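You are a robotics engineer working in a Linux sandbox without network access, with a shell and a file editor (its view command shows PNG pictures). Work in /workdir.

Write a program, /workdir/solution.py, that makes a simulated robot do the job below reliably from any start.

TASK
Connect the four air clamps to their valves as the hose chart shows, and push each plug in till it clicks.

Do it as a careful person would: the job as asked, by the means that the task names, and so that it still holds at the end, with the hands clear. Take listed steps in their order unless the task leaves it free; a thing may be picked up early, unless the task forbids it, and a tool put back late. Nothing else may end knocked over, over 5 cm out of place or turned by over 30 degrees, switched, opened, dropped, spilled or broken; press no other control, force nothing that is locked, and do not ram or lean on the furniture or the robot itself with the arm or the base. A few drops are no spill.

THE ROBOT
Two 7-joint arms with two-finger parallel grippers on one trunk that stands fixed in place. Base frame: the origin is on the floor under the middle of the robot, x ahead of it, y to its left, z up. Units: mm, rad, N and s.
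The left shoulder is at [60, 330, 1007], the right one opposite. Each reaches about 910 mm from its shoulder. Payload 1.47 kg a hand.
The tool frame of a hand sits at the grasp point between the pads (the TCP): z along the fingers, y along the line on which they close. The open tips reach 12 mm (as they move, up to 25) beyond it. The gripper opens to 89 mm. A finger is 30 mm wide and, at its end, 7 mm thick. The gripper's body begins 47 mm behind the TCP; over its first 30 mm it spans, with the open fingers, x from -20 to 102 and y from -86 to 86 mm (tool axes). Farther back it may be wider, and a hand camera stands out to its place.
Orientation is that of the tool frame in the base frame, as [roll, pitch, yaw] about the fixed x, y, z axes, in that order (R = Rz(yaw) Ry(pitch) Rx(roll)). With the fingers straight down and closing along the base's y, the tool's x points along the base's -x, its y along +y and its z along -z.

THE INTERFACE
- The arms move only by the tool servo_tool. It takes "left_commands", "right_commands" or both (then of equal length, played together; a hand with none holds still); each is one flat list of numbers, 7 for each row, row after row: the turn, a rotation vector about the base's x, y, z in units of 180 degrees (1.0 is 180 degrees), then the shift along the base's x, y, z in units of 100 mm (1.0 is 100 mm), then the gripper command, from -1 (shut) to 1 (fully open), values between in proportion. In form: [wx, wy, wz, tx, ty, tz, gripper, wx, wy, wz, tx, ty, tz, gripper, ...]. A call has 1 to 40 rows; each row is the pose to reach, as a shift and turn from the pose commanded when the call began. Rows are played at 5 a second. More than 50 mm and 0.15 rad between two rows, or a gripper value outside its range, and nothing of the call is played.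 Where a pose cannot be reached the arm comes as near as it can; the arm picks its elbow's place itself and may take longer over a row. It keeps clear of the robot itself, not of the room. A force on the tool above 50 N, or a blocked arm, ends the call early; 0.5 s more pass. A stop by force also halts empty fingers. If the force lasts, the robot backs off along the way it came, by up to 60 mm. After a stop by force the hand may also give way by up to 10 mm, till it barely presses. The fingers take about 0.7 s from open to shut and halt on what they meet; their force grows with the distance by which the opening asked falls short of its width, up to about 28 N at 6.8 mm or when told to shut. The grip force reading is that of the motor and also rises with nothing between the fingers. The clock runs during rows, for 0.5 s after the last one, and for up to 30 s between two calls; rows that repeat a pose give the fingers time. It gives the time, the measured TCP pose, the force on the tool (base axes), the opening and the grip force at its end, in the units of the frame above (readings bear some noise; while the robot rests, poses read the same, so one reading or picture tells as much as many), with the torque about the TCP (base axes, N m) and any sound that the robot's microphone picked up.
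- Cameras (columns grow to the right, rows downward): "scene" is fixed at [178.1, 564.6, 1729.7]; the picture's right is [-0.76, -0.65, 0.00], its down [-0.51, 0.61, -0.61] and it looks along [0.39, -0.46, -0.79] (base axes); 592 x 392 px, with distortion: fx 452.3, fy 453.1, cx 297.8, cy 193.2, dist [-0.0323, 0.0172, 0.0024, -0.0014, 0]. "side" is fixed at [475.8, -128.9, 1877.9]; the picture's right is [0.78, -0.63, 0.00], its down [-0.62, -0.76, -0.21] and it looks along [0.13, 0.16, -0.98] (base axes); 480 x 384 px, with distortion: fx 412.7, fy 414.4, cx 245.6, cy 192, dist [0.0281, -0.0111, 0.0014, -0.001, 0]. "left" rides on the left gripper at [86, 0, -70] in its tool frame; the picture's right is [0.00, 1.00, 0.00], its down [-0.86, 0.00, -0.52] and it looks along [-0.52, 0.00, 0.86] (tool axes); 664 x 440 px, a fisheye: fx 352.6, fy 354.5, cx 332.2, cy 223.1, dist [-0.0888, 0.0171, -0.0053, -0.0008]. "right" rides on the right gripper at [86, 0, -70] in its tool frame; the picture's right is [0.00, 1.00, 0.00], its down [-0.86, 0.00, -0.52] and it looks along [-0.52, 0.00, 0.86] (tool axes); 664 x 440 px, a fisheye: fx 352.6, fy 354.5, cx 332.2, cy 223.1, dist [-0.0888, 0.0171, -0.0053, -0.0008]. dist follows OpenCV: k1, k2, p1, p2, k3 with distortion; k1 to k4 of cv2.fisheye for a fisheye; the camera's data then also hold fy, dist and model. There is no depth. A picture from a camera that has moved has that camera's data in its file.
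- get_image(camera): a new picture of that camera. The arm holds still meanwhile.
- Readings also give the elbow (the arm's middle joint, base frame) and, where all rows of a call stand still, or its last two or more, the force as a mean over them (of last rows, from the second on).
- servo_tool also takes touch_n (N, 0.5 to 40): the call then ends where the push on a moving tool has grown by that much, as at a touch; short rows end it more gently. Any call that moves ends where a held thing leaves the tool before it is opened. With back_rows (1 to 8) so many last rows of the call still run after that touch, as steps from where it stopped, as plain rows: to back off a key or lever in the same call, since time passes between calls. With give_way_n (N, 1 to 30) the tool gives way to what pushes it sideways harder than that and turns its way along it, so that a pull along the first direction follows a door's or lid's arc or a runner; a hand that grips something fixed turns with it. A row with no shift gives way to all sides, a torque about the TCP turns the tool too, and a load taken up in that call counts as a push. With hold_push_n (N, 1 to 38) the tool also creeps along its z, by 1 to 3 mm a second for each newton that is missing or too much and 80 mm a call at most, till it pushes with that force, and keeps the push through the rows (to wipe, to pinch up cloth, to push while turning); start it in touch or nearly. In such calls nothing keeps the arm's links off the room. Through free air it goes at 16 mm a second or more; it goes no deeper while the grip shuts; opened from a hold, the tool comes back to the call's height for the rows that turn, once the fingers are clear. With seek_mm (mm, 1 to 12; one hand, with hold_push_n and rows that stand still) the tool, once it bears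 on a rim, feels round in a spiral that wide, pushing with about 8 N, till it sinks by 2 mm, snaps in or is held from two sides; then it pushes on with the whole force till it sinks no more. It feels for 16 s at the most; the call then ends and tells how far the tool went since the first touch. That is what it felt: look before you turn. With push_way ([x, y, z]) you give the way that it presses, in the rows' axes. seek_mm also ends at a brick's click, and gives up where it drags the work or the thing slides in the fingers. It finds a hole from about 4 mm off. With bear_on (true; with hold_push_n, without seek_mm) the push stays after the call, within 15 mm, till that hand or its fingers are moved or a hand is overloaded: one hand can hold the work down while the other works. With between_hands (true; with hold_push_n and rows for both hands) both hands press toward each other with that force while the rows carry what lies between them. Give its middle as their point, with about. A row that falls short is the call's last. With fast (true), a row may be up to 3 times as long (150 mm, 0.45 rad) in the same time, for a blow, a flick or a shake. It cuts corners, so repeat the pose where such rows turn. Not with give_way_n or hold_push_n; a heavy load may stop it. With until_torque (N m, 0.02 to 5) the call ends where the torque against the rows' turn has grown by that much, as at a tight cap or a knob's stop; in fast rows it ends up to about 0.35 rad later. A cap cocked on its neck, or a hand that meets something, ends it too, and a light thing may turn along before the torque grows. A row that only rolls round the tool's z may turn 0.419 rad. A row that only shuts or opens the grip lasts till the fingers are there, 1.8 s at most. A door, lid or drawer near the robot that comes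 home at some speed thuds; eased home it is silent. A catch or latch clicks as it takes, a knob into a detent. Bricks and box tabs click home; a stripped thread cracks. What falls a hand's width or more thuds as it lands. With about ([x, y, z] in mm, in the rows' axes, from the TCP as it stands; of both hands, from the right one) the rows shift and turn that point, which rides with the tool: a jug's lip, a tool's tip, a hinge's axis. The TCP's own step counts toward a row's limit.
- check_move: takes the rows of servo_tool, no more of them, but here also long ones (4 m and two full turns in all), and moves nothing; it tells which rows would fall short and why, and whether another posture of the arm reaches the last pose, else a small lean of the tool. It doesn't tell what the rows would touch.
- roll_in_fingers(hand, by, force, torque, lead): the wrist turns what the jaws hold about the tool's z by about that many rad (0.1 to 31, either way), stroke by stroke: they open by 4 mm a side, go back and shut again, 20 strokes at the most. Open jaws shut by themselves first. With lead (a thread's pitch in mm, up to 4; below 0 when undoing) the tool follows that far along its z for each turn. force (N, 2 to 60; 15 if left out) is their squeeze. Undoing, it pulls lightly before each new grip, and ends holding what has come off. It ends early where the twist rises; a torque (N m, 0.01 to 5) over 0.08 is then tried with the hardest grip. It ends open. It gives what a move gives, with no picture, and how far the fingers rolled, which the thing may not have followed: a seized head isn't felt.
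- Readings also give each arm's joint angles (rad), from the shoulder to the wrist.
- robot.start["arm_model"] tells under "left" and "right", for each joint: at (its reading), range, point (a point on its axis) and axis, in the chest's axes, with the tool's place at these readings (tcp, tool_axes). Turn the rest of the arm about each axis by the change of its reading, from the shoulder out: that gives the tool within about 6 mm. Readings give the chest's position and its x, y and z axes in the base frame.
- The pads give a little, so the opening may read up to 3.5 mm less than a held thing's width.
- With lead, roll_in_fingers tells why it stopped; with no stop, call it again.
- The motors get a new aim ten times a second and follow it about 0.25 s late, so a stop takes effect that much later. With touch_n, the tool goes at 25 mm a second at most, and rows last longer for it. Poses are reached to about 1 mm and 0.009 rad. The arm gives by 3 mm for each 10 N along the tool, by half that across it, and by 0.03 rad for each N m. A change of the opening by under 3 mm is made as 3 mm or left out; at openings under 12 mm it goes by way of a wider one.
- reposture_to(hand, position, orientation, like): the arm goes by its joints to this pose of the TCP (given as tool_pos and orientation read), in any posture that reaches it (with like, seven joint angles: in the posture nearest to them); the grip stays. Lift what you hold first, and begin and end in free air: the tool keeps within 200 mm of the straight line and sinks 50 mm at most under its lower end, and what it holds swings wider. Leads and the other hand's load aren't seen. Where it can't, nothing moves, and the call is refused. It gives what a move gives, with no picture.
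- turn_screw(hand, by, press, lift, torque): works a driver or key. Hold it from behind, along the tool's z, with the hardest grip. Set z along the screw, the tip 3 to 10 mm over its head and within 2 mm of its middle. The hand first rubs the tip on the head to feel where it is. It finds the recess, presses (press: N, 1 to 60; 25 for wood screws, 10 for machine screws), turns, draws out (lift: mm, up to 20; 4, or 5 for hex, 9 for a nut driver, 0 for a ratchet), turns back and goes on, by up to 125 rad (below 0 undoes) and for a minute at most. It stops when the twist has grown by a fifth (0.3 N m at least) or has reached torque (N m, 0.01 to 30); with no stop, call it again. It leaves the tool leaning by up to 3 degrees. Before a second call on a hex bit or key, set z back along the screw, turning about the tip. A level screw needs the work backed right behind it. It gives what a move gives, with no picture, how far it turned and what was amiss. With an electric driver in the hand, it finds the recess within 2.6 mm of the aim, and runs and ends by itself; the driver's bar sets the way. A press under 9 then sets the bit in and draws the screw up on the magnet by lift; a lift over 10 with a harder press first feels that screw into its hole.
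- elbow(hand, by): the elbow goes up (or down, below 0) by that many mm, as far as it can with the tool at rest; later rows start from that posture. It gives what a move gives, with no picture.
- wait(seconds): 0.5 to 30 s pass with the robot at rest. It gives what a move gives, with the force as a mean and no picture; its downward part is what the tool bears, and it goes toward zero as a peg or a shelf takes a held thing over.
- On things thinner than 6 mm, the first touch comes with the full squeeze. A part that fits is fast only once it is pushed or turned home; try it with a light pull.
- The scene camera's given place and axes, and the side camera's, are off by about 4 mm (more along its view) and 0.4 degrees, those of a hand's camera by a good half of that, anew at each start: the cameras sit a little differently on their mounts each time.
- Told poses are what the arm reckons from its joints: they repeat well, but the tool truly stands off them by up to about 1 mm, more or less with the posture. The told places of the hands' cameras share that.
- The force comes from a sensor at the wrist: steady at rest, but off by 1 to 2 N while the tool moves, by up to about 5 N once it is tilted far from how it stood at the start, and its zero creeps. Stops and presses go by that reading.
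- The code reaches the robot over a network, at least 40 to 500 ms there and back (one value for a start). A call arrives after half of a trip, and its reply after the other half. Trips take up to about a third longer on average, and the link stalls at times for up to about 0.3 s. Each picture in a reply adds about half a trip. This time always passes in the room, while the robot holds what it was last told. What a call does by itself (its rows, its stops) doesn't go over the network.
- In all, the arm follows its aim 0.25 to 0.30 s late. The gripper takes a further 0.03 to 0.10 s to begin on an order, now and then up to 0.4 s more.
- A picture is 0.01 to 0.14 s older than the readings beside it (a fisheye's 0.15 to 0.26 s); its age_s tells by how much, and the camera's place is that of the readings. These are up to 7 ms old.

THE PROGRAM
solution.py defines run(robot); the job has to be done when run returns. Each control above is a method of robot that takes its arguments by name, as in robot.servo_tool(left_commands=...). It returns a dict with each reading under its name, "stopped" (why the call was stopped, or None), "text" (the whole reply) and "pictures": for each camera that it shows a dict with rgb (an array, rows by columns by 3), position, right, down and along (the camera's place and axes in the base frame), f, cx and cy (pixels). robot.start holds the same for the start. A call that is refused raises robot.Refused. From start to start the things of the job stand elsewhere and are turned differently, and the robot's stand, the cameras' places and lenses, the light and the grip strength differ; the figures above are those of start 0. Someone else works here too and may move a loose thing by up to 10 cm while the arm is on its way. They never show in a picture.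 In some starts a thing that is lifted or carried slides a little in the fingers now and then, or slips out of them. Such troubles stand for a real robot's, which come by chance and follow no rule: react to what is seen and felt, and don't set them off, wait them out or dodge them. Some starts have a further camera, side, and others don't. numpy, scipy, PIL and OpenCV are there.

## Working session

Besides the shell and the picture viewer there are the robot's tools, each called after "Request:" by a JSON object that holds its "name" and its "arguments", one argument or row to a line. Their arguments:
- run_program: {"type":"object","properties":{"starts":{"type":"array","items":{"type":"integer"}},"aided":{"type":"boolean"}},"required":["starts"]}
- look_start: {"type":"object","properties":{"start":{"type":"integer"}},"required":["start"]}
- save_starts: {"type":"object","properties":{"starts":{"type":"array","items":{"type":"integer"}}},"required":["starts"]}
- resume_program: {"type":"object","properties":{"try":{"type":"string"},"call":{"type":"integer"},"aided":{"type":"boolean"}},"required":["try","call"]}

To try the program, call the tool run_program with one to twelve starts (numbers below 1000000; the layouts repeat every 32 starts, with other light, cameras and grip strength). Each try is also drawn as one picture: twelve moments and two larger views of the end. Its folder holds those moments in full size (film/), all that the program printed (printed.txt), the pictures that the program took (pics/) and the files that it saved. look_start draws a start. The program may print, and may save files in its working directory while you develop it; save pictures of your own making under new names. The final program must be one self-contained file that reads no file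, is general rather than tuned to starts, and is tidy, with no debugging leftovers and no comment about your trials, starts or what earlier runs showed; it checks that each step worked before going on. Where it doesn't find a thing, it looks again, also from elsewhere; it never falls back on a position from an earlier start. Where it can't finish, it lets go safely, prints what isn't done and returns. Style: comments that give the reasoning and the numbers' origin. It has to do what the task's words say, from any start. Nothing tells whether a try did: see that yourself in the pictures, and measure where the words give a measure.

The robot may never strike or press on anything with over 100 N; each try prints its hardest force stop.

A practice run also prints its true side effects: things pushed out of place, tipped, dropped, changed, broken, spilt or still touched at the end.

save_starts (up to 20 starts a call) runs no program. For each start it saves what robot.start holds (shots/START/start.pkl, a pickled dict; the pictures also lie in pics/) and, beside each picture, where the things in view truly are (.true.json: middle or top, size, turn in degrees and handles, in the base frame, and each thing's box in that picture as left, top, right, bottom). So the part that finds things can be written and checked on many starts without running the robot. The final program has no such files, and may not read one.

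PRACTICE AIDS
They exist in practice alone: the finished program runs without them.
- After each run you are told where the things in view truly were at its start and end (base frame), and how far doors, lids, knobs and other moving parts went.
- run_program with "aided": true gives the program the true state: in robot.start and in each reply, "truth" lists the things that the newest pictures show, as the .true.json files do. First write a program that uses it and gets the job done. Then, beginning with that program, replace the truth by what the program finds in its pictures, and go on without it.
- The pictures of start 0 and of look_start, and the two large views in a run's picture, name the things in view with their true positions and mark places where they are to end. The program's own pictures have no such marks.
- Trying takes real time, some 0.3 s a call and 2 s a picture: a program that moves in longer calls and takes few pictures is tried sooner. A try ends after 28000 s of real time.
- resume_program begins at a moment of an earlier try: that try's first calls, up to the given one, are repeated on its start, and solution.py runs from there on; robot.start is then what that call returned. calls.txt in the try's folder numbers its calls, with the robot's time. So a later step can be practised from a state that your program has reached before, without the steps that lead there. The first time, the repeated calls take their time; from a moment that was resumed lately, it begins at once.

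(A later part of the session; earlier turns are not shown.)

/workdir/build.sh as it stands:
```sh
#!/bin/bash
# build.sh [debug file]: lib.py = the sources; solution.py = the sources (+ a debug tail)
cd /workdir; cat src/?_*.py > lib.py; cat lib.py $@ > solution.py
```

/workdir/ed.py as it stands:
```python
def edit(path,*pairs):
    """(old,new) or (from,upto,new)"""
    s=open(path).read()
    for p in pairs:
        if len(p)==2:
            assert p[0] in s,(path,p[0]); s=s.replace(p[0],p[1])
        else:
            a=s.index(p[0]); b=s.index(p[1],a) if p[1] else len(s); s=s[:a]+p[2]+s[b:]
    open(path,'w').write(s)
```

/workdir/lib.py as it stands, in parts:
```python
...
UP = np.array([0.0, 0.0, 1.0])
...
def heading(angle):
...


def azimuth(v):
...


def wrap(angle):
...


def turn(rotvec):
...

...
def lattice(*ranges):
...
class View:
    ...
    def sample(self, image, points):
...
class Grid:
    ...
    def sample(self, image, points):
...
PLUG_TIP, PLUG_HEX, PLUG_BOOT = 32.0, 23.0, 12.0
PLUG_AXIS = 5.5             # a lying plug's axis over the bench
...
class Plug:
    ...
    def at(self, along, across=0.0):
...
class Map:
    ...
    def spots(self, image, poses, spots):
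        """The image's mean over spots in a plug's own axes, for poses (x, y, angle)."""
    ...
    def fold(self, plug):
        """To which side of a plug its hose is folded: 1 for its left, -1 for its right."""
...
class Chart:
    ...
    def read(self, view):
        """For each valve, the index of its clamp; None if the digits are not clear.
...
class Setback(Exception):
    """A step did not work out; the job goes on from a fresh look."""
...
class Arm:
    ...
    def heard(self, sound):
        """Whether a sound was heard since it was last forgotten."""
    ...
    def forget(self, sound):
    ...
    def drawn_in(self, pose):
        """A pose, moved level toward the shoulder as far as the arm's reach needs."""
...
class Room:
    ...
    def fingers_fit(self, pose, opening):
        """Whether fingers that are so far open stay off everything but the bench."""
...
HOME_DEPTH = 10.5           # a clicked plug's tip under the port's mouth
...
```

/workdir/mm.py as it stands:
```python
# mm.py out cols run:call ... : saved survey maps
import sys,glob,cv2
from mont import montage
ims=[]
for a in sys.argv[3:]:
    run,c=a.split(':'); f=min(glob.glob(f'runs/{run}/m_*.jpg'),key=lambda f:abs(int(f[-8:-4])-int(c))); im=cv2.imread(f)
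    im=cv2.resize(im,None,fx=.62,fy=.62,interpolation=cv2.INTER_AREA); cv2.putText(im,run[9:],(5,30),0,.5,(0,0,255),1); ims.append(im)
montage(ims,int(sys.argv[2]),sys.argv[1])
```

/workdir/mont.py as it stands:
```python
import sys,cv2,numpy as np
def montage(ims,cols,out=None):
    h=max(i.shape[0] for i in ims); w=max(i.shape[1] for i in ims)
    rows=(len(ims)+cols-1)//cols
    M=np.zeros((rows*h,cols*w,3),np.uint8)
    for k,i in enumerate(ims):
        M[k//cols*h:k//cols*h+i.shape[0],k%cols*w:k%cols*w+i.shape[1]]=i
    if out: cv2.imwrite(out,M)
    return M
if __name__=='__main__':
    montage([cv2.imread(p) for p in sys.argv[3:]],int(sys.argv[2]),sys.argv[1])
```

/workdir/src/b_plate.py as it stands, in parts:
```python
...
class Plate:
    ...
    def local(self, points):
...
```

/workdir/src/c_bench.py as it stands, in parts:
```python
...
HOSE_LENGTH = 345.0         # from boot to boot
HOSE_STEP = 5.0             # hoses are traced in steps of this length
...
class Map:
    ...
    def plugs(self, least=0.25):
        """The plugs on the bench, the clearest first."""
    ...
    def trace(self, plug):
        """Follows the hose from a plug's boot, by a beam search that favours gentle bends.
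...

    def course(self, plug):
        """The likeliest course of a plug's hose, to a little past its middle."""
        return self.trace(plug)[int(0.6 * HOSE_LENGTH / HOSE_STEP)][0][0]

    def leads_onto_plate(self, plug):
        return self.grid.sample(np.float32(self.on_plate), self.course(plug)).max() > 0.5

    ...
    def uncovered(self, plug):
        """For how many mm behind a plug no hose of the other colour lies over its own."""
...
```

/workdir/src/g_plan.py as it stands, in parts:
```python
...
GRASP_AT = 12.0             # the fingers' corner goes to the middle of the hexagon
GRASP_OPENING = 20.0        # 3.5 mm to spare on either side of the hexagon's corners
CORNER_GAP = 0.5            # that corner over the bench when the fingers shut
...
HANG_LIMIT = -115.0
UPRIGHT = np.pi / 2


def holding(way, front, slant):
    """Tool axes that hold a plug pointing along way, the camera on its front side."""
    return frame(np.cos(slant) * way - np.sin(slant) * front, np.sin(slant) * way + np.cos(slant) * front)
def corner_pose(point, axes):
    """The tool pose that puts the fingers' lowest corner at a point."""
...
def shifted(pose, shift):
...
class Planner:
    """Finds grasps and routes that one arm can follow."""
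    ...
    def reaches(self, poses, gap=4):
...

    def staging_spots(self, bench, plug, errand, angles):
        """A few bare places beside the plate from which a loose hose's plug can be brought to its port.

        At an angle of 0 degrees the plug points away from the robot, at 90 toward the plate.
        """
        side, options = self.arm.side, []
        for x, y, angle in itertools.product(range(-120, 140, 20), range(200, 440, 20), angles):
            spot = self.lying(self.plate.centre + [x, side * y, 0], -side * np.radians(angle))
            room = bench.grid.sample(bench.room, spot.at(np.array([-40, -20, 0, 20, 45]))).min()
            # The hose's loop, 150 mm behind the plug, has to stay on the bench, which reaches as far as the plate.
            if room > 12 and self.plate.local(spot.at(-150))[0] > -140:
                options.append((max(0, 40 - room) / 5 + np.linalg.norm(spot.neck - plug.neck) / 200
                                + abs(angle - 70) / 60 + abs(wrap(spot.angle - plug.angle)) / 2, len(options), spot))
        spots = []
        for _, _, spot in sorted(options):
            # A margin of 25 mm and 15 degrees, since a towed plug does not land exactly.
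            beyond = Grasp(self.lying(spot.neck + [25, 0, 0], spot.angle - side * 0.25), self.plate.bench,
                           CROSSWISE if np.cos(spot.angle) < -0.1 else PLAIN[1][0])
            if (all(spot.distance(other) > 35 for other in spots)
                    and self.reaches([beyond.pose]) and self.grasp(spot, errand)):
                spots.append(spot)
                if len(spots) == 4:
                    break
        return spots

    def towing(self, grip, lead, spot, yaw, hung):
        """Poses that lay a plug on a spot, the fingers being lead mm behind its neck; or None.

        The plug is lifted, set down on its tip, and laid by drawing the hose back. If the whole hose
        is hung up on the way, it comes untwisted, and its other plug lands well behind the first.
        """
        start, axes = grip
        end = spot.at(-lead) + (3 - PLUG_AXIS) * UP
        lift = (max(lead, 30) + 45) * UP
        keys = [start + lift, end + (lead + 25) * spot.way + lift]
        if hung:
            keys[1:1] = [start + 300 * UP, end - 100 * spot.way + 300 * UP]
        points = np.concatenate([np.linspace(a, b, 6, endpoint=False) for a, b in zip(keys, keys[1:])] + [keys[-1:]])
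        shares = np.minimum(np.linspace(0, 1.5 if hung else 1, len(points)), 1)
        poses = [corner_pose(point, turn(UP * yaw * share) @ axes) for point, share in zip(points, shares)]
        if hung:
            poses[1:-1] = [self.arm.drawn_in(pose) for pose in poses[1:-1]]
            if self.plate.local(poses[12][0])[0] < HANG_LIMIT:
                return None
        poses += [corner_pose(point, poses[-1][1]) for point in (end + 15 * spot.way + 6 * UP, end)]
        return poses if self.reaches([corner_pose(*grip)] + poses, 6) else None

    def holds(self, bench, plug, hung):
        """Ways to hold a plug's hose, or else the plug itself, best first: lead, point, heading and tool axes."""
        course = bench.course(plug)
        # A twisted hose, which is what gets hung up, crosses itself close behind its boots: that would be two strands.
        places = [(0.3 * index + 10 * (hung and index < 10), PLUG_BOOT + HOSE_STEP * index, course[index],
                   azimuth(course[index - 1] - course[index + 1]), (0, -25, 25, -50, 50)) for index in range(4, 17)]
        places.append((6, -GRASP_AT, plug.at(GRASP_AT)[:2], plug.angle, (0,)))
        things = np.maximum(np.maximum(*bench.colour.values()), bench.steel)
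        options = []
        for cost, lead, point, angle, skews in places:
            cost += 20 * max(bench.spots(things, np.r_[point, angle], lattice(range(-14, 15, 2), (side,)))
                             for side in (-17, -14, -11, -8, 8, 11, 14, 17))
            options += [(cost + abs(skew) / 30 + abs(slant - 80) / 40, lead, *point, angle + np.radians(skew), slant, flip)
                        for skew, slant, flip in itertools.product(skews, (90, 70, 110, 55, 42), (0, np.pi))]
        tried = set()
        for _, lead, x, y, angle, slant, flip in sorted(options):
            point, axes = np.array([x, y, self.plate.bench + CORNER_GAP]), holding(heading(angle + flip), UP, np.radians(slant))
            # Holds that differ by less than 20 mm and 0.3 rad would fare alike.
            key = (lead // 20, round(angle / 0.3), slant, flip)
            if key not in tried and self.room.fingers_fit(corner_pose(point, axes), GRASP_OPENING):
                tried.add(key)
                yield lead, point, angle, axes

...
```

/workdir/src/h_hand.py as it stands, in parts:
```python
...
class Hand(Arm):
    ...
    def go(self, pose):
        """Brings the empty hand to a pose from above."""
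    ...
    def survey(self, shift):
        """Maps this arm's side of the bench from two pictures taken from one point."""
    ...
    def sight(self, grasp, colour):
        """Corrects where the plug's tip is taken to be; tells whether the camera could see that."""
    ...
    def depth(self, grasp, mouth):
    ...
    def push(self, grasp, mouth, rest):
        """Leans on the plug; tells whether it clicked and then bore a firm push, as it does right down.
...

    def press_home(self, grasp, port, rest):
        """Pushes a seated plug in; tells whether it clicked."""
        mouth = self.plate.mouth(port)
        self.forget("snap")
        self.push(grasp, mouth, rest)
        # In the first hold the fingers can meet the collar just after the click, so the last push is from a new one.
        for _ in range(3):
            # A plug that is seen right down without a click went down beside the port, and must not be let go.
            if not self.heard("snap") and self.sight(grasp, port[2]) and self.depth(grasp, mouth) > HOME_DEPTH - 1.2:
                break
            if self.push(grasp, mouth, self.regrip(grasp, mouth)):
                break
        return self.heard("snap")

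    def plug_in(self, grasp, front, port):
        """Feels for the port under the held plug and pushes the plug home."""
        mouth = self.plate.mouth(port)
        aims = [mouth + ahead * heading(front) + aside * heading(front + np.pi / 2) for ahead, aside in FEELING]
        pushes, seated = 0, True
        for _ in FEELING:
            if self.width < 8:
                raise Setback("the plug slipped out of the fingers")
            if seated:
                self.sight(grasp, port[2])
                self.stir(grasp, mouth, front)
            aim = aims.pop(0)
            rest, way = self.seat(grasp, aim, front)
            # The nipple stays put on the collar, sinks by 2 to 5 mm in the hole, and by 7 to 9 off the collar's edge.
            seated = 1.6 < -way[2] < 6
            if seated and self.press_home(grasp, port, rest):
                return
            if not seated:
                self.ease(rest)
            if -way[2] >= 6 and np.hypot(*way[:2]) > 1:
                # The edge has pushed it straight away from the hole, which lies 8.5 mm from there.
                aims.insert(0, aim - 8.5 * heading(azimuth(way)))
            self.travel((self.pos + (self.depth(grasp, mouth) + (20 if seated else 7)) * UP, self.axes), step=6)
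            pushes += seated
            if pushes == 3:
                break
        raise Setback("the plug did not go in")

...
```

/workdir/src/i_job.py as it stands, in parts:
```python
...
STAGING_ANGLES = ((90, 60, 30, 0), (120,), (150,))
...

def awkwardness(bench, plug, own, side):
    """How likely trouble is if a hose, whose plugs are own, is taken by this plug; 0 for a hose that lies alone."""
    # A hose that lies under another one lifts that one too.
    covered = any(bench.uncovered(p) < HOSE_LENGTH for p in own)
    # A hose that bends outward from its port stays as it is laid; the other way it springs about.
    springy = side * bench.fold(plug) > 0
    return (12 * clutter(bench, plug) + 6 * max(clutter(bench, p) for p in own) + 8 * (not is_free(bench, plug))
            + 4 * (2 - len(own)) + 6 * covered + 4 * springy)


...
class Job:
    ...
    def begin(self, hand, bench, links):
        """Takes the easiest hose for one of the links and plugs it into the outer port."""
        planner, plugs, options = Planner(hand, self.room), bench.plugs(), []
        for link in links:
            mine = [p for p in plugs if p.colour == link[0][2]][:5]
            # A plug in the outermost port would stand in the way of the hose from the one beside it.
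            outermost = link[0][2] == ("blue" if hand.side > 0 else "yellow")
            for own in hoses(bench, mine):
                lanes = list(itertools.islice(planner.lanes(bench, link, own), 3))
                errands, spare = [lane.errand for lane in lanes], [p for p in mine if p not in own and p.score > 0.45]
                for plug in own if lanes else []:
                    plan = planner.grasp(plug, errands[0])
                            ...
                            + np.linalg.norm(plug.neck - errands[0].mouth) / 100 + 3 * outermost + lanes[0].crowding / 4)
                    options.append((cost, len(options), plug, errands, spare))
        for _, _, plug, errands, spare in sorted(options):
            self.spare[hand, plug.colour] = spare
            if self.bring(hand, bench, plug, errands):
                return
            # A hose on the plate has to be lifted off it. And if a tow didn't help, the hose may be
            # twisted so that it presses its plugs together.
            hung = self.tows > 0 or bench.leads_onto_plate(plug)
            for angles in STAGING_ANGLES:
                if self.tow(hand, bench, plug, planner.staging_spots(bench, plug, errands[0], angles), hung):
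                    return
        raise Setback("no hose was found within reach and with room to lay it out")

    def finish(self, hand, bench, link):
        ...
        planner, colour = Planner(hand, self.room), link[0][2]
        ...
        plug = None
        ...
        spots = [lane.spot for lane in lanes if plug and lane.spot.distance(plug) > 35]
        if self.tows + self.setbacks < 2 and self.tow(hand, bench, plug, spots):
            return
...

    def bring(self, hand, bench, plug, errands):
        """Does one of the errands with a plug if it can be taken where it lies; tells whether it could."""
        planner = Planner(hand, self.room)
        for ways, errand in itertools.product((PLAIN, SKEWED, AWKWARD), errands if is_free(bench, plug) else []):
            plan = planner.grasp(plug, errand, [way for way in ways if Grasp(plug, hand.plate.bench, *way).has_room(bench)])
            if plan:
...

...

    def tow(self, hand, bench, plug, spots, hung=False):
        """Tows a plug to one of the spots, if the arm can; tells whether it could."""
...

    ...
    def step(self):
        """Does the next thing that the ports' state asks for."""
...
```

```bash
cd /workdir && cat > e.py <<'E'
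from ed import edit
edit('src/c_bench.py',("""    def course(self, plug):
        \"\"\"The likeliest course of a plug's hose, to a little past its middle.\"\"\"
        return self.trace(plug)[int(0.6 * HOSE_LENGTH / HOSE_STEP)][0][0]
""","""    def course(self, plug, share=0.6):
        \"\"\"The likeliest course of a plug's hose, as a rule to a little past its middle.\"\"\"
        return self.trace(plug)[int(share * HOSE_LENGTH / HOSE_STEP)][0][0]
"""),("self.course(plug)).max() > 0.5","self.course(plug, 0.8)).max() > 0.5"))
edit('src/h_hand.py',("""    def press_home(self, grasp, port, rest):
        \"\"\"Pushes a seated plug in; tells whether it clicked.\"\"\"
        mouth = self.plate.mouth(port)
        self.forget("snap")
        self.push(grasp, mouth, rest)
""","""    def stands_in(self, grasp, port, sunk):
        \"\"\"Whether a plug that has not clicked is in the hole, so that it can be let go.

        One that is caught on the hole's edge has sunk by up to 2.3 mm, and is seen less than 3 mm deep.
        One that is seen right down without a click went down beside the port.
        \"\"\"
        if self.sight(grasp, port[2]):
            return 3 < self.depth(grasp, self.plate.mouth(port)) < HOME_DEPTH - 1.2
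        return sunk > 2.3

    def press_home(self, grasp, port, rest, sunk):
        \"\"\"Pushes in a plug that has sunk so far into its port; tells whether it clicked.\"\"\"
        mouth = self.plate.mouth(port)
        self.forget("snap")
        self.push(grasp, mouth, rest)
"""),("""            # A plug that is seen right down without a click went down beside the port, and must not be let go.
            if not self.heard("snap") and self.sight(grasp, port[2]) and self.depth(grasp, mouth) > HOME_DEPTH - 1.2:
                break
""","""            if not self.heard("snap") and not self.stands_in(grasp, port, sunk):
                break
"""),("self.press_home(grasp, port, rest):","self.press_home(grasp, port, rest, -way[2]):"))
edit('src/i_job.py',("""    # A hose that lies under another one lifts that one too.
    covered = any(bench.uncovered(p) < HOSE_LENGTH for p in own)
""",""),("""            + 4 * (2 - len(own)) + 6 * covered + 4 * springy)
""","""            + 4 * (2 - len(own)) + 6 * is_covered(bench, own) + 4 * springy)
"""),("""def awkwardness(""","""def is_covered(bench, own):
    \"\"\"Whether the hose with these plugs lies under another one, which it would then take along.\"\"\"
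    return any(bench.uncovered(plug) < HOSE_LENGTH for plug in own)


def awkwardness("""),("""                    options.append((cost, len(options), plug, errands, spare))
        for _, _, plug, errands, spare in sorted(options):
""","""                    # A hose that has got onto the plate comes first, before others are plugged in over it.
                    options.append((not bench.leads_onto_plate(plug), cost, len(options), plug, own, errands, spare))
        for *_, plug, own, errands, spare in sorted(options):
"""),("""            # A hose on the plate has to be lifted off it. And if a tow didn't help, the hose may be
            # twisted so that it presses its plugs together.
            hung = self.tows > 0 or bench.leads_onto_plate(plug)
""","""            # A hose has to be lifted off the plate, and out of another hose. And if a tow didn't
            # help, the hose may be twisted so that it presses its plugs together.
            hung = self.tows > 0 or bench.leads_onto_plate(plug) or is_covered(bench, own)
"""))
E
PYTHONPATH=. python3 e.py; ./build.sh debug_tail.py; cat > t44.py <<'E'
from rr import *
from multiprocessing import Pool
def job(run):
    out=[];n=0
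    for l in open(f'runs/{run}/log.txt'):
        m=re.search(r'#(\d+) > begin',l)
        if not m or n>11: continue
        n+=1
        try: M=survey(run,int(m[1]))
        except Exception as e: continue
        for p in M.plugs():
            if p.score>.45 and M.leads_onto_plate(p): out.append('%s:%s %s(%.0f,%.0f)'%(run,m[1],p.colour[0],*p.neck[:2]))
    return n,out
with Pool(2) as p: R=p.map(job,[r[5:] for r in sorted(glob.glob('runs/041_*')+glob.glob('runs/034_*'))])
print(sum(r[0] for r in R)); print(*[x for r in R for x in r[1]],sep='\n')
E
time python3 t44.py; grep -n "bring l.*EV3b.*True" runs/041_start198/log.txt | cut -c1-80
```

```text
221
034_start105:148 b(654,247)
034_start105:662 b(654,247)
034_start105:747 b(652,249)
041_start198:784 y(668,272)
041_start198:784 y(711,245)
041_start198:802 y(707,328)
041_start199:118 y(660,183)
041_start199:1062 y(673,155)
041_start207:502 y(740,-214)
730:1090.3 #652 < bring l . b(635,359,117|0.74) (EV3b) = True
real	1m13.953s
user	2m5.735s
sys	0m7.301s
```

```bash
cd /workdir && python3 mm.py v/a.png 2 034_start105:148 034_start105:662 041_start207:502 041_start209:620; python3 lg.py 041_start207 | cut -c1-140;  python3 mkres.py 041_start198 652 5 && ./build.sh debug_tail.py res.py
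```

```text
  84 #49 B l >C1y/35 rg rg y(692,234,-104|0.70) 
 194 #113 F l >V3y/35s-10 rg y(669,279,108|0.68) 
 305 #172 B l >C1b/35 rg b(568,238,-109|0.73) 
 398 #226 F l >V3b/40 rg b(634,304,120|0.74) 
 503 #284 B r u193 >C4b/35 rg b(688,-269,81|0.78) 
 599 #340 F r u27 b(688,-262,-114|0.77) V2b- TOW
 641 #357 F r c0.40 u23 b(677,-302,-101|0.71) V2b- TOW
 680 #374 F r t9 >V2b/35f167 x x x rg b(594,-307,-132|0.66) 
 833 #467 B r y(873,-200,100|0.74) C4y@-78- TOW
 866 #484 B r c0.43 y(737,-285,27|0.64) C4y@-83- TOW
 907 #502 B r >C4y/35s10 rg rg rg y(740,-214,70|0.66) 
1040 #583 F r >V2y/35 rg rg rg y(640,-376,-110|0.86) 
1192 #669 B r >V4b/35s-30f167 ?/-21 ?/12 rg b(808,-286,95|0.66) 
1292 #728 F r >C3b/86 x -10.2/3 rg b(756,-277,-104|0.63) 
1405 #796 B r c0.54 y(571,-385,-125|0.67) V4y@-93- TOW
1443 #813 B r >V4y/35f167 rg rg rg y(610,-416,52|0.70) 
1579 #894 F r >C3y/86f167 3.3/-18 rg y(754,-294,-105|0.61) 
1675 #948 B l >V1y/35s30f193 3.5/-18 x ?/12 rg ?/12 rg ?/12 rg NOTHOME 9.3/-10 x x x x x x x rg y(844,238,-91|0.81) 
1952 #1134 F l >C2y/35 rg rg rg y(731,328,74|0.61) 
2097 #1218 B l >V1b/35s30f193 4.0/-18 rg b(827,119,-95|0.56) 
2189 #1271 F l >C2b/86 rg rg rg b(731,311,115|0.65)  CHK(16,0.3)
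8
```

View /workdir/v/a.png

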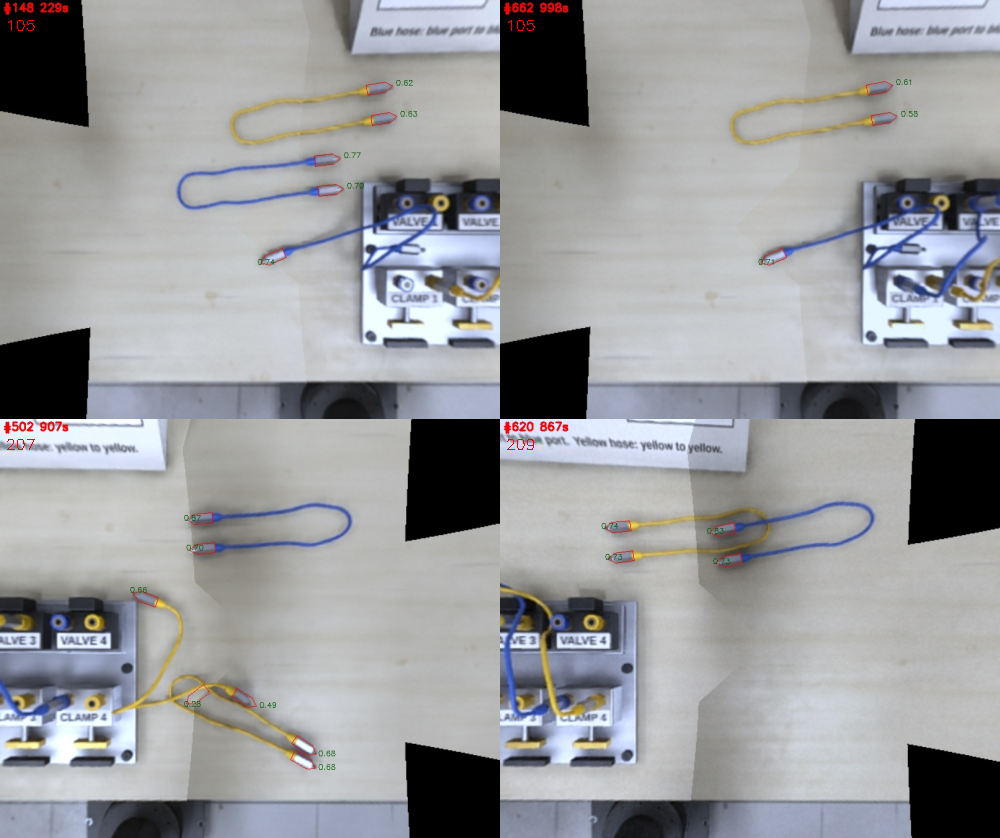

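Request:
{"name": "resume_program", "arguments": {
  "try": "041_start198",
  "call": 652
}}

```text
start 198: the program ran to its end; ended at 1738 s after 411 calls; force stops 1, the hardest at 50 N; side effects: none; picture: runs/042_start198/film.png
truly, at the start (base frame, mm): blue hose middle [580.0, 416.0, 743.0]; blue hose plug middle [607.0, 312.0, 746.0], turned 94.0 degrees; blue hose plug middle [569.0, 309.0, 746.0], turned 94.0 degrees; yellow hose middle [614.0, -338.0, 744.0]; yellow hose plug middle [598.0, -235.0, 746.0], turned -166.0 degrees; yellow hose plug middle [562.0, -242.0, 746.0], turned 175.0 degrees; blue hose middle [674.0, -369.0, 745.0]; blue hose plug middle [688.0, -261.0, 746.0], turned -46.0 degrees; blue hose plug middle [666.0, -268.0, 746.0], turned -88.0 degrees; yellow hose middle [698.0, 351.0, 743.0]; yellow hose plug middle [694.0, 244.0, 746.0], turned 77.0 degrees; yellow hose plug middle [657.0, 252.0, 746.0], turned 77.0 degrees; blue hose middle [865.0, 275.0, 743.0]; blue hose plug middle [850.0, 169.0, 746.0], turned 141.0 degrees; blue hose plug middle [814.0, 180.0, 746.0], turned 145.0 degrees; yellow hose middle [713.0, -357.0, 744.0]
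truly, at the end (base frame, mm): blue hose middle [686.0, 105.0, 838.0]; blue hose plug middle [712.0, 8.0, 806.0], turned -146.0 degrees; blue hose plug middle [625.0, 168.0, 806.0], turned 4.0 degrees; yellow hose middle [694.0, -32.0, 820.0]; yellow hose plug middle [625.0, -108.0, 806.0], turned -23.0 degrees; yellow hose plug middle [712.0, 52.0, 806.0], turned -34.0 degrees; blue hose middle [705.0, -8.0, 813.0]; blue hose plug middle [712.0, 88.0, 806.0], turned -154.0 degrees; blue hose plug middle [625.0, -73.0, 807.0], turned 148.0 degrees; yellow hose middle [709.0, 51.0, 844.0]; yellow hose plug middle [625.0, 132.0, 806.0], turned 169.0 degrees; yellow hose plug middle [712.0, -28.0, 806.0], turned 122.0 degrees; blue hose middle [865.0, 275.0, 743.0]; blue hose plug middle [850.0, 169.0, 746.0], turned 141.0 degrees; blue hose plug middle [814.0, 180.0, 746.0], turned 145.0 degrees; yellow hose middle [713.0, -357.0, 744.0]
trying again: the left arm fell short of a pose (stopped in row 24 (left hand): the held thing left the tool; the commanded pose is now the measured one)
trying again: the plug did not go in
end t=1738 real=674 calls=411
```

```bash
cd /workdir; python3 lg.py 042_start198 | cut -c1-200; python3 mm.py v/a.png 3 $(ls runs/042_start198/m_* | sed 's/.*m_0*\([0-9]*\).jpg/042_start198:\1/'); awk '/> begin/{n++} n==1' runs/042_start198/log.txt | sed 's/ q \[.*\]//; s/    servo//' | cut -c8-150 | head -50
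```

```text
1100 #7 B l >V1b/35f193 [thud#21] [left the#21] !left arm fell short of a pose (stopped
1145 #30 B l >V1b/35f193 ?/-22 x x x x x x x x x x x x !plug did not go in
1410 #216 B l b(743,434,139|0.86) V1b@93- TOW [pop#224] CHK(6,-0.6)
1466 #245 B l >C1b/35 rg rg rg b(645,478,51|0.58) 
1597 #320 F l >V3b/35 x x -0.7/4 rg rg b(688,338,20|0.79) 
#7 > begin l . ((V1b C2b) (V1y C2y))
#7 plugs (b(852,178,-106|0.85) y(895,275,-85|0.76) b(651,368,115|0.76) y(866,275,-80|0.69) b(816,190,-106|0.67))
#7 < hoses = ((b(852,178,-106|0.85) b(816,190,-106|0.67)) (b(651,368,115|0.76)))
#7 < hoses = ((y(895,275,-85|0.76) y(866,275,-80|0.69)))
#7 clutter 0.00 u 345
#7 > pick 
#8     repos 0 [ 541.3  580.2 1194.7] F [-0.2  0.1  0.5] w 88.9   
#9     repos 0 [ 583.4  184.4 1194.5] F [ 0.2 -0.2  0.3] w 88.9   
#10     repos 0 [632.6 329.1 944.4] F [-1.2  2.1  1.2] w 88.9   
#11  3 [633.1 328.9 834.5] F [-0.8  2.1  1.7] w 88.9   
#13 plugs (b(651,369,114|0.75))
#14  1 [641.5 364.2 832.4] F [-1.   2.3  1.4] w 88.9   
#16 plugs (b(651,369,115|0.84))
#16 < inspect  = b(651,369,115|0.76)
#17  2 [641.3 365.  832.7] F [-0.9  2.   1.4] w 20.3   
#18  4 [650.1 369.3 778.5] F [-0.8  2.2  1.3] w 20.3   
#19  4 [650.9 368.9 767.7] F [-1.1  2.2  1.6] w 20.3   
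#20  2 [650.9 369.  767.7] F [-0.9  2.   1.6] w 12.9   
#20 < pick  = G[b(651,369,115|0.76) 35]
#20 errand V1b front 193 slant 35 skew 0
#21  40 [ 670.7  455.6 1052.3] F [ 0.  -0.3 -0.1] w 0.0 stopped in row 24 (left hand): the held thing left the tool; the commanded pose is now 
#21 ! bring the left arm fell short of a pose (stopped in row 24 (left hand): the held thing left the tool; the commanded pose is now the measu
#21 ! begin the left arm fell short of a pose (stopped in row 24 (left hand): the held thing left the tool; the commanded pose is now the measu
#21 PRINT trying again: the left arm fell short of a pose (stopped in row 24 (left hand): the held thing left the tool; the commanded pose is n
#22  2 [ 670.7  455.7 1052.2] F [-0.1 -0.3 -0.2] w 19.9   
#23     repos 0 [635.9 424.2 962.2] F [ 0.  -0.2  0. ] w 19.9   
#24  1 [636.  424.5 962.3] F [ 0.1 -0.2 -0.1] w 19.9   
#25  2 [636.  424.6 962.2] F [-0.1 -0.2  0. ] w 88.9   
#28  6 [642.1 356.1 934.7] F [ 0.4 -0.7 -1.1] w 88.9   
```

View /workdir/v/a.png

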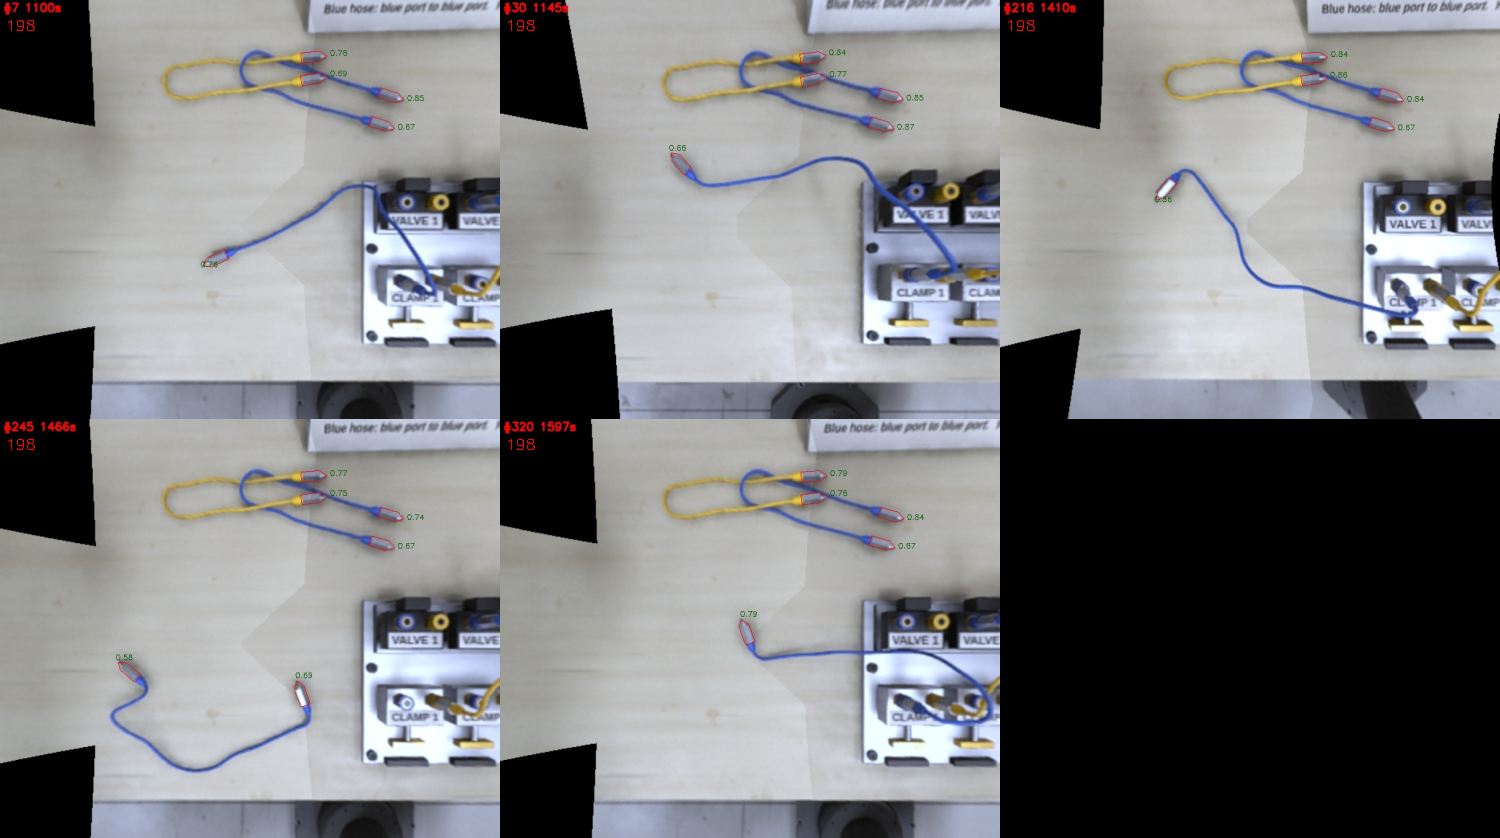

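```bash
cd /workdir && grep -n "bring l.*EV3b.*True" runs/036_start166/log.txt | cut -c1-80; c=$(grep "bring l.*EV3b.*True" runs/036_start166/log.txt | sed 's/.*#\([0-9]*\) .*/\1/'); echo $c; python3 mkres.py 036_start166 $c 5 && ./build.sh debug_tail.py res.py
```

```text
558: 678.2 #500 < bring l . b(637,357,118|0.78) (EV3b) = True
500
8
```

Request:
{"name": "resume_program", "arguments": {
  "try": "036_start166",
  "call": 500
}}

```text
start 166: the program ran to its end; ended at 936 s after 167 calls; force stops 0; side effects: none; picture: runs/043_start166/film.png
truly, at the start (base frame, mm): blue hose middle [580.0, 416.0, 743.0]; blue hose plug middle [607.0, 312.0, 746.0], turned 94.0 degrees; blue hose plug middle [569.0, 309.0, 746.0], turned 94.0 degrees; yellow hose middle [614.0, -338.0, 744.0]; yellow hose plug middle [598.0, -235.0, 746.0], turned -166.0 degrees; yellow hose plug middle [562.0, -242.0, 746.0], turned 175.0 degrees; blue hose middle [674.0, -369.0, 745.0]; blue hose plug middle [688.0, -261.0, 746.0], turned -46.0 degrees; blue hose plug middle [666.0, -268.0, 746.0], turned -88.0 degrees; yellow hose middle [698.0, 351.0, 743.0]; yellow hose plug middle [694.0, 244.0, 746.0], turned 77.0 degrees; yellow hose plug middle [657.0, 252.0, 746.0], turned 77.0 degrees; blue hose middle [865.0, 275.0, 743.0]; blue hose plug middle [850.0, 169.0, 746.0], turned 141.0 degrees; blue hose plug middle [814.0, 180.0, 746.0], turned 145.0 degrees; yellow hose middle [713.0, -357.0, 744.0]
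truly, at the end (base frame, mm): blue hose middle [697.0, 96.0, 816.0]; blue hose plug middle [625.0, 168.0, 806.0], turned -173.0 degrees; blue hose plug middle [712.0, 8.0, 806.0], turned 153.0 degrees; yellow hose middle [703.0, -45.0, 820.0]; yellow hose plug middle [625.0, -108.0, 806.0], turned -49.0 degrees; yellow hose plug middle [712.0, 52.0, 806.0], turned 16.0 degrees; blue hose middle [702.0, -13.0, 817.0]; blue hose plug middle [712.0, 88.0, 806.0], turned -153.0 degrees; blue hose plug middle [625.0, -72.0, 806.0], turned 165.0 degrees; yellow hose middle [706.0, 65.0, 815.0]; yellow hose plug middle [625.0, 131.0, 806.0], turned -158.0 degrees; yellow hose plug middle [712.0, -28.0, 806.0], turned 133.0 degrees; blue hose middle [705.0, 215.0, 795.0]; blue hose plug middle [757.0, 167.0, 758.0], turned -111.0 degrees; blue hose plug middle [778.0, 279.0, 746.0], turned 40.0 degrees; yellow hose middle [713.0, -357.0, 744.0]
trying again: the left arm fell short of a pose (stopped in row 17 (left hand): the held thing left the tool; the commanded pose is now the measured one)
end t=936 real=299 calls=167
```

```bash
cd /workdir && cat > rv.sh <<'E'
#!/bin/bash
# rv.sh RUN: summary and all maps of a run
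python3 lg.py $1 | cut -c1-200; python3 mm.py v/a.png 3 $(ls runs/$1/m_* | sed "s/.*m_0*\([0-9]*\).jpg/$1:\1/")
E
chmod +x rv.sh; ./rv.sh $(ls runs | tail -1)
```

```text
 686 #8 B l u131 b(852,179,-106|0.89) V1b@98- TOW
 725 #27 B l u84 >V1y/35f193 ?/13 rg y(752,296,-19|0.72) 
 803 #86 F l u69 y(814,315,80|0.67) C2y- TOW [left the#93] !left arm fell short of a pose (stopped
 831 #103 F l u80 >C2y/35s-40 3.0/-18 rg y(797,343,112|0.84) 
 908 #157 B l u129 b(787,183,44|0.73) V1b@98- TOW
```

View /workdir/v/a.png

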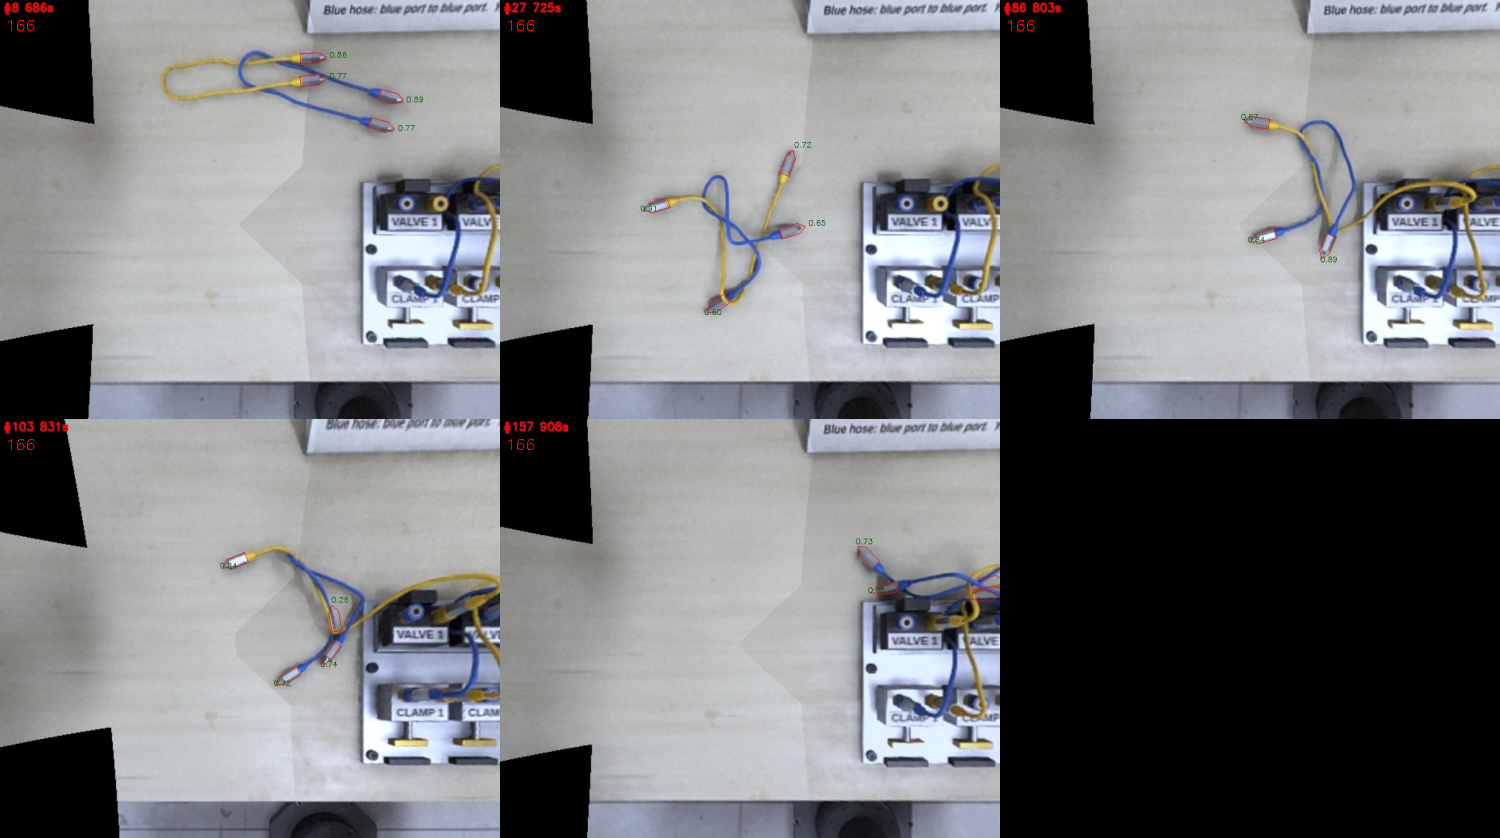

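```bash
cd /workdir && cp -r src old/src_043 && cat > e.py <<'E'
from ed import edit
edit('src/g_plan.py',("""UPRIGHT = np.pi / 2
""","""UPRIGHT = np.pi / 2
# Ways to tow a hose. LOW draws one end over the bench. HUNG lifts it all by one end, off whatever it lies on.
# FOLDED lifts it by its middle: two straight strands come untwisted and have no hook to take another hose along.
LOW, HUNG, FOLDED = range(3)
"""),("    def staging_spots(self, bench, plug, errand, angles):","    def staging_spots(self, bench, plug, errand, angles, way):"),
("""            room = bench.grid.sample(bench.room, spot.at(np.array([-40, -20, 0, 20, 45]))).min()
""","""            room = bench.grid.sample(bench.room, spot.at(np.arange(45, -170 if way == FOLDED else -45, -21))).min()
"""),
("    def towing(self, grip, lead, spot, yaw, hung):","    def towing(self, grip, lead, spot, yaw, way):"),
("""        The plug is lifted, set down on its tip, and laid by drawing the hose back. If the whole hose
        is hung up on the way, it comes untwisted, and its other plug lands well behind the first.
""","""        The plug is lifted, set down on its tip, and laid by drawing the hose back.
"""),
("""        if hung:
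            keys[1:1] = [start + 300 * UP, end - 100 * spot.way + 300 * UP]
""","""        if way == HUNG:
            keys[1:1] = [start + 300 * UP, end - 100 * spot.way + 300 * UP]
        elif way == FOLDED:
            keys[:1] = [start + 25 * UP, start + lift + 50 * UP, keys[1] + 50 * UP]
"""),
("1.5 if hung else 1","1 if way == LOW else 1.5"),
("""        if hung:
            poses[1:-1]""","""        if way != LOW:
            poses[1:-1]"""),
("    def holds(self, bench, plug, hung):",None,""),
) if 0 else None
s=open('src/g_plan.py').read()
i=s.index("    def towing(self")
s=s[:i]+'''    def towing(self, grip, lead, spot, yaw, way):
        """Poses that lay a plug on a spot, the fingers being lead mm behind its neck; or None.

        The plug is lifted, set down on its tip, and laid by drawing the hose back.
        """
        start, axes = grip
        end = spot.at(-lead) + (3 - PLUG_AXIS) * UP
        lift = (max(lead, 30) + 45) * UP
        over = end + (lead + 25) * spot.way + lift
        # Each key is a place of the fingers' corner and the share of the turn that is made by then.
        keys = {LOW: [(start + lift, 0), (over, 1)],
                HUNG: [(start + lift, 0), (start + 300 * UP, 0.5), (end - 100 * spot.way + 300 * UP, 1), (over, 1)],
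                FOLDED: [(start + 25 * UP, 0), (start + 290 * UP, 0), (over + 60 * UP, 1), (over, 1)]}[way]
        keys = np.array([np.r_[point, share] for point, share in keys + [(end + 15 * spot.way + 6 * UP, 1)]])
        steps = np.concatenate([np.linspace(a, b, 6, endpoint=False) for a, b in zip(keys, keys[1:])] + [keys[-1:]])
        poses = [corner_pose(step[:3], turn(UP * yaw * step[3]) @ axes) for step in steps]
        if way != LOW:
            poses[1:18] = [self.arm.drawn_in(pose) for pose in poses[1:18]]
            if self.plate.local(poses[12][0])[0] < HANG_LIMIT:
                return None
        poses.append(corner_pose(end, poses[-1][1]))
        return poses if self.reaches([corner_pose(*grip)] + poses, 6) else None

    def holds(self, bench, plug, way):
        """Ways to hold a plug's hose, or else the plug itself, best first: lead, point, heading and tool axes."""
        course = bench.course(plug)
        # A twisted hose, which is what gets hung up, crosses itself close behind its boots: that would be two strands.
        costs = ({index: 0.5 * abs(index - 34.5) for index in range(31, 39)} if way == FOLDED
                 else {index: 0.3 * index + 10 * (way == HUNG and index < 10) for index in range(4, 17)})
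        places = [(cost, PLUG_BOOT + HOSE_STEP * index, course[index], azimuth(course[index - 1] - course[index + 1]),
                   (0, -25, 25, -50, 50)) for index, cost in costs.items()]
        if way != FOLDED:
            places.append((6, -GRASP_AT, plug.at(GRASP_AT)[:2], plug.angle, (0,)))
        things = np.maximum(np.maximum(*bench.colour.values()), bench.steel)
        options = []
        for cost, lead, point, angle, skews in places:
            cost += 20 * max(bench.spots(things, np.r_[point, angle], lattice(range(-14, 15, 2), (side,)))
                             for side in (-17, -14, -11, -8, 8, 11, 14, 17))
            options += [(cost + abs(skew) / 30 + abs(slant - 80) / 40, lead, *point, angle + np.radians(skew), slant, flip)
                        for skew, slant, flip in itertools.product(skews, (90, 70, 110, 55, 42), (0, np.pi))]
        tried = set()
        for _, lead, x, y, angle, slant, flip in sorted(options):
            point, axes = np.array([x, y, self.plate.bench + CORNER_GAP]), holding(heading(angle + flip), UP, np.radians(slant))
            # Holds that differ by less than 20 mm and 0.3 rad would fare alike.
            key = (lead // 20, round(angle / 0.3), slant, flip)
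            if key not in tried and self.room.fingers_fit(corner_pose(point, axes), GRASP_OPENING):
                tried.add(key)
                # At its middle, a folded hose runs square to its plugs.
                yield lead, point, angle + (way == FOLDED) * bench.fold(plug) * np.pi / 2, axes

    def tow(self, bench, plug, spots, way):
        """A pose to take hold in, the poses that lay a plug on one of the spots, and whether the plug is held; or None."""
        for lead, point, angle, axes in self.holds(bench, plug, way) if spots else []:
            take = corner_pose(point, axes)
            for spot in spots if self.reaches([shifted(take, 60 * UP), take], 6) else []:
                poses = self.towing((point, axes), lead, spot, wrap(spot.angle - angle), way)
                if poses:
                    return take, poses, lead < 0
        return None
'''
open('src/g_plan.py','w').write(s)
edit('src/g_plan.py',("""UPRIGHT = np.pi / 2
""","""UPRIGHT = np.pi / 2
# Ways to tow a hose. LOW draws one end over the bench. HUNG lifts it all by one end, off whatever it lies on.
# FOLDED lifts it by its middle: two straight strands come untwisted and have no hook to take another hose along.
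LOW, HUNG, FOLDED = range(3)
"""),("    def staging_spots(self, bench, plug, errand, angles):","    def staging_spots(self, bench, plug, errand, angles, way):"),
("""            room = bench.grid.sample(bench.room, spot.at(np.array([-40, -20, 0, 20, 45]))).min()
""","""            room = bench.grid.sample(bench.room, spot.at(np.arange(45, -170 if way == FOLDED else -45, -21))).min()
"""))
edit('src/i_job.py',("            # A hose has to be lifted off the plate, and out","        raise Setback(\"no hose was found","""            # If a tow didn't help, the hose may be twisted so that it presses its plugs together.
            ways = ((HUNG, LOW) if bench.leads_onto_plate(plug) or self.tows % 3 == 2
                    else (FOLDED, HUNG, LOW) if self.tows % 3 == 1 else (FOLDED, LOW) if is_covered(bench, own) else (LOW,))
            for angles, way in itertools.product(STAGING_ANGLES, ways):
                if self.tow(hand, bench, plug, planner.staging_spots(bench, plug, errands[0], angles, way), way):
                    return
"""),("self.tow(hand, bench, plug, spots):","self.tow(hand, bench, plug, spots, LOW):"),
("spots, hung=False):","spots, way):"),("""        planner = Planner(hand, self.room)
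        plan = spots and (hung and planner.tow(bench, plug, spots, True) or planner.tow(bench, plug, spots, False))
""","""        plan = Planner(hand, self.room).tow(bench, plug, spots, way)
"""))
E
PYTHONPATH=. python3 e.py; ./build.sh debug_tail.py res.py; sed -n '/def begin/,/def finish/p' src/i_job.py | tail -16; python3 t31.py 036_start166:509 041_start207:467 041_start207:484:1  041_start207:796:1 041_start199:262:1
```

```text
                            + np.linalg.norm(plug.neck - errands[0].mouth) / 100 + 3 * outermost + lanes[0].crowding / 4)
                    # A hose that has got onto the plate comes first, before others are plugged in over it.
                    options.append((not bench.leads_onto_plate(plug), cost, len(options), plug, own, errands, spare))
        for *_, plug, own, errands, spare in sorted(options):
            self.spare[hand, plug.colour] = spare
            if self.bring(hand, bench, plug, errands):
                return
            # If a tow didn't help, the hose may be twisted so that it presses its plugs together.
            ways = ((HUNG, LOW) if bench.leads_onto_plate(plug) or self.tows % 3 == 2
                    else (FOLDED, HUNG, LOW) if self.tows % 3 == 1 else (FOLDED, LOW) if is_covered(bench, own) else (LOW,))
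            for angles, way in itertools.product(STAGING_ANGLES, ways):
                if self.tow(hand, bench, plug, planner.staging_spots(bench, plug, errands[0], angles, way), way):
                    return
        raise Setback("no hose was found within reach and with room to lay it out")

    def finish(self, hand, bench, link):
036_start166:509 tow False [884. 351. 770.] [array([ 831.,  347., 1060.]), array([ 760.,  247., 1064.]), array([ 760.,  247., 1004.]), array([661., 418., 778.])] 0.6s
041_start207:467 tow False [ 859. -248.  770.] [array([ 700., -279.,  870.]), array([ 669., -333.,  779.])] 0.7s
041_start207:484:1 tow False [ 696. -433.  770.] [array([ 696., -433., 1060.]), array([ 614., -414., 1059.]), array([ 614., -414.,  999.]), array([ 614., -606.,  778.])] 0.7s
041_start207:796:1 tow False [ 614. -238.  770.] [array([ 597., -242., 1060.]), array([ 686., -320., 1074.]), array([ 686., -320., 1014.]), array([ 582., -499.,  778.])] 0.5s
041_start199:262:1 pick y(852,129,-88) 0.7s
```

Request:
{"name": "resume_program", "arguments": {
  "try": "036_start166",
  "call": 500
}}

```text
start 166: the program ran to its end; ended at 1086 s after 308 calls; force stops 0; side effects: none; picture: runs/044_start166/film.png
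truly, at the start (base frame, mm): blue hose middle [580.0, 416.0, 743.0]; blue hose plug middle [607.0, 312.0, 746.0], turned 94.0 degrees; blue hose plug middle [569.0, 309.0, 746.0], turned 94.0 degrees; yellow hose middle [614.0, -338.0, 744.0]; yellow hose plug middle [598.0, -235.0, 746.0], turned -166.0 degrees; yellow hose plug middle [562.0, -242.0, 746.0], turned 175.0 degrees; blue hose middle [674.0, -369.0, 745.0]; blue hose plug middle [688.0, -261.0, 746.0], turned -46.0 degrees; blue hose plug middle [666.0, -268.0, 746.0], turned -88.0 degrees; yellow hose middle [698.0, 351.0, 743.0]; yellow hose plug middle [694.0, 244.0, 746.0], turned 77.0 degrees; yellow hose plug middle [657.0, 252.0, 746.0], turned 77.0 degrees; blue hose middle [865.0, 275.0, 743.0]; blue hose plug middle [850.0, 169.0, 746.0], turned 141.0 degrees; blue hose plug middle [814.0, 180.0, 746.0], turned 145.0 degrees; yellow hose middle [713.0, -357.0, 744.0]
truly, at the end (base frame, mm): blue hose middle [698.0, 94.0, 812.0]; blue hose plug middle [625.0, 168.0, 806.0], turned -173.0 degrees; blue hose plug middle [712.0, 8.0, 806.0], turned 153.0 degrees; yellow hose middle [703.0, -45.0, 821.0]; yellow hose plug middle [625.0, -108.0, 806.0], turned -49.0 degrees; yellow hose plug middle [712.0, 52.0, 806.0], turned 16.0 degrees; blue hose middle [702.0, -13.0, 818.0]; blue hose plug middle [712.0, 88.0, 806.0], turned -153.0 degrees; blue hose plug middle [625.0, -72.0, 806.0], turned 165.0 degrees; yellow hose middle [706.0, 66.0, 815.0]; yellow hose plug middle [624.0, 132.0, 806.0], turned -158.0 degrees; yellow hose plug middle [712.0, -28.0, 806.0], turned 133.0 degrees; blue hose middle [709.0, 122.0, 828.0]; blue hose plug middle [712.0, 168.0, 806.0], turned -156.0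 degrees; blue hose plug middle [625.0, 88.0, 806.0], turned 115.0 degrees; yellow hose middle [713.0, -357.0, 744.0]
end t=1086 real=469 calls=308
```

```bash
cd /workdir; ./rv.sh $(ls runs | tail -1)
```

```text
 686 #8 B l u132 b(852,179,-107|0.91) V1b@98- TOW
 721 #26 B l >V1b/35f193 rg b(748,287,-70|0.81) 
 793 #81 F l >C2b/40s-20 -5.7/8 rg b(689,363,129|0.73) 
 873 #139 B l >V1y/35s30f193 5.0/-17 -3.0/10 NOTHOME -4.0/-24 ?/13 rg rg rg y(871,308,-82|0.88) 
1008 #249 F l >C2y/86f193 rg rg y(728,323,117|0.67) 
```

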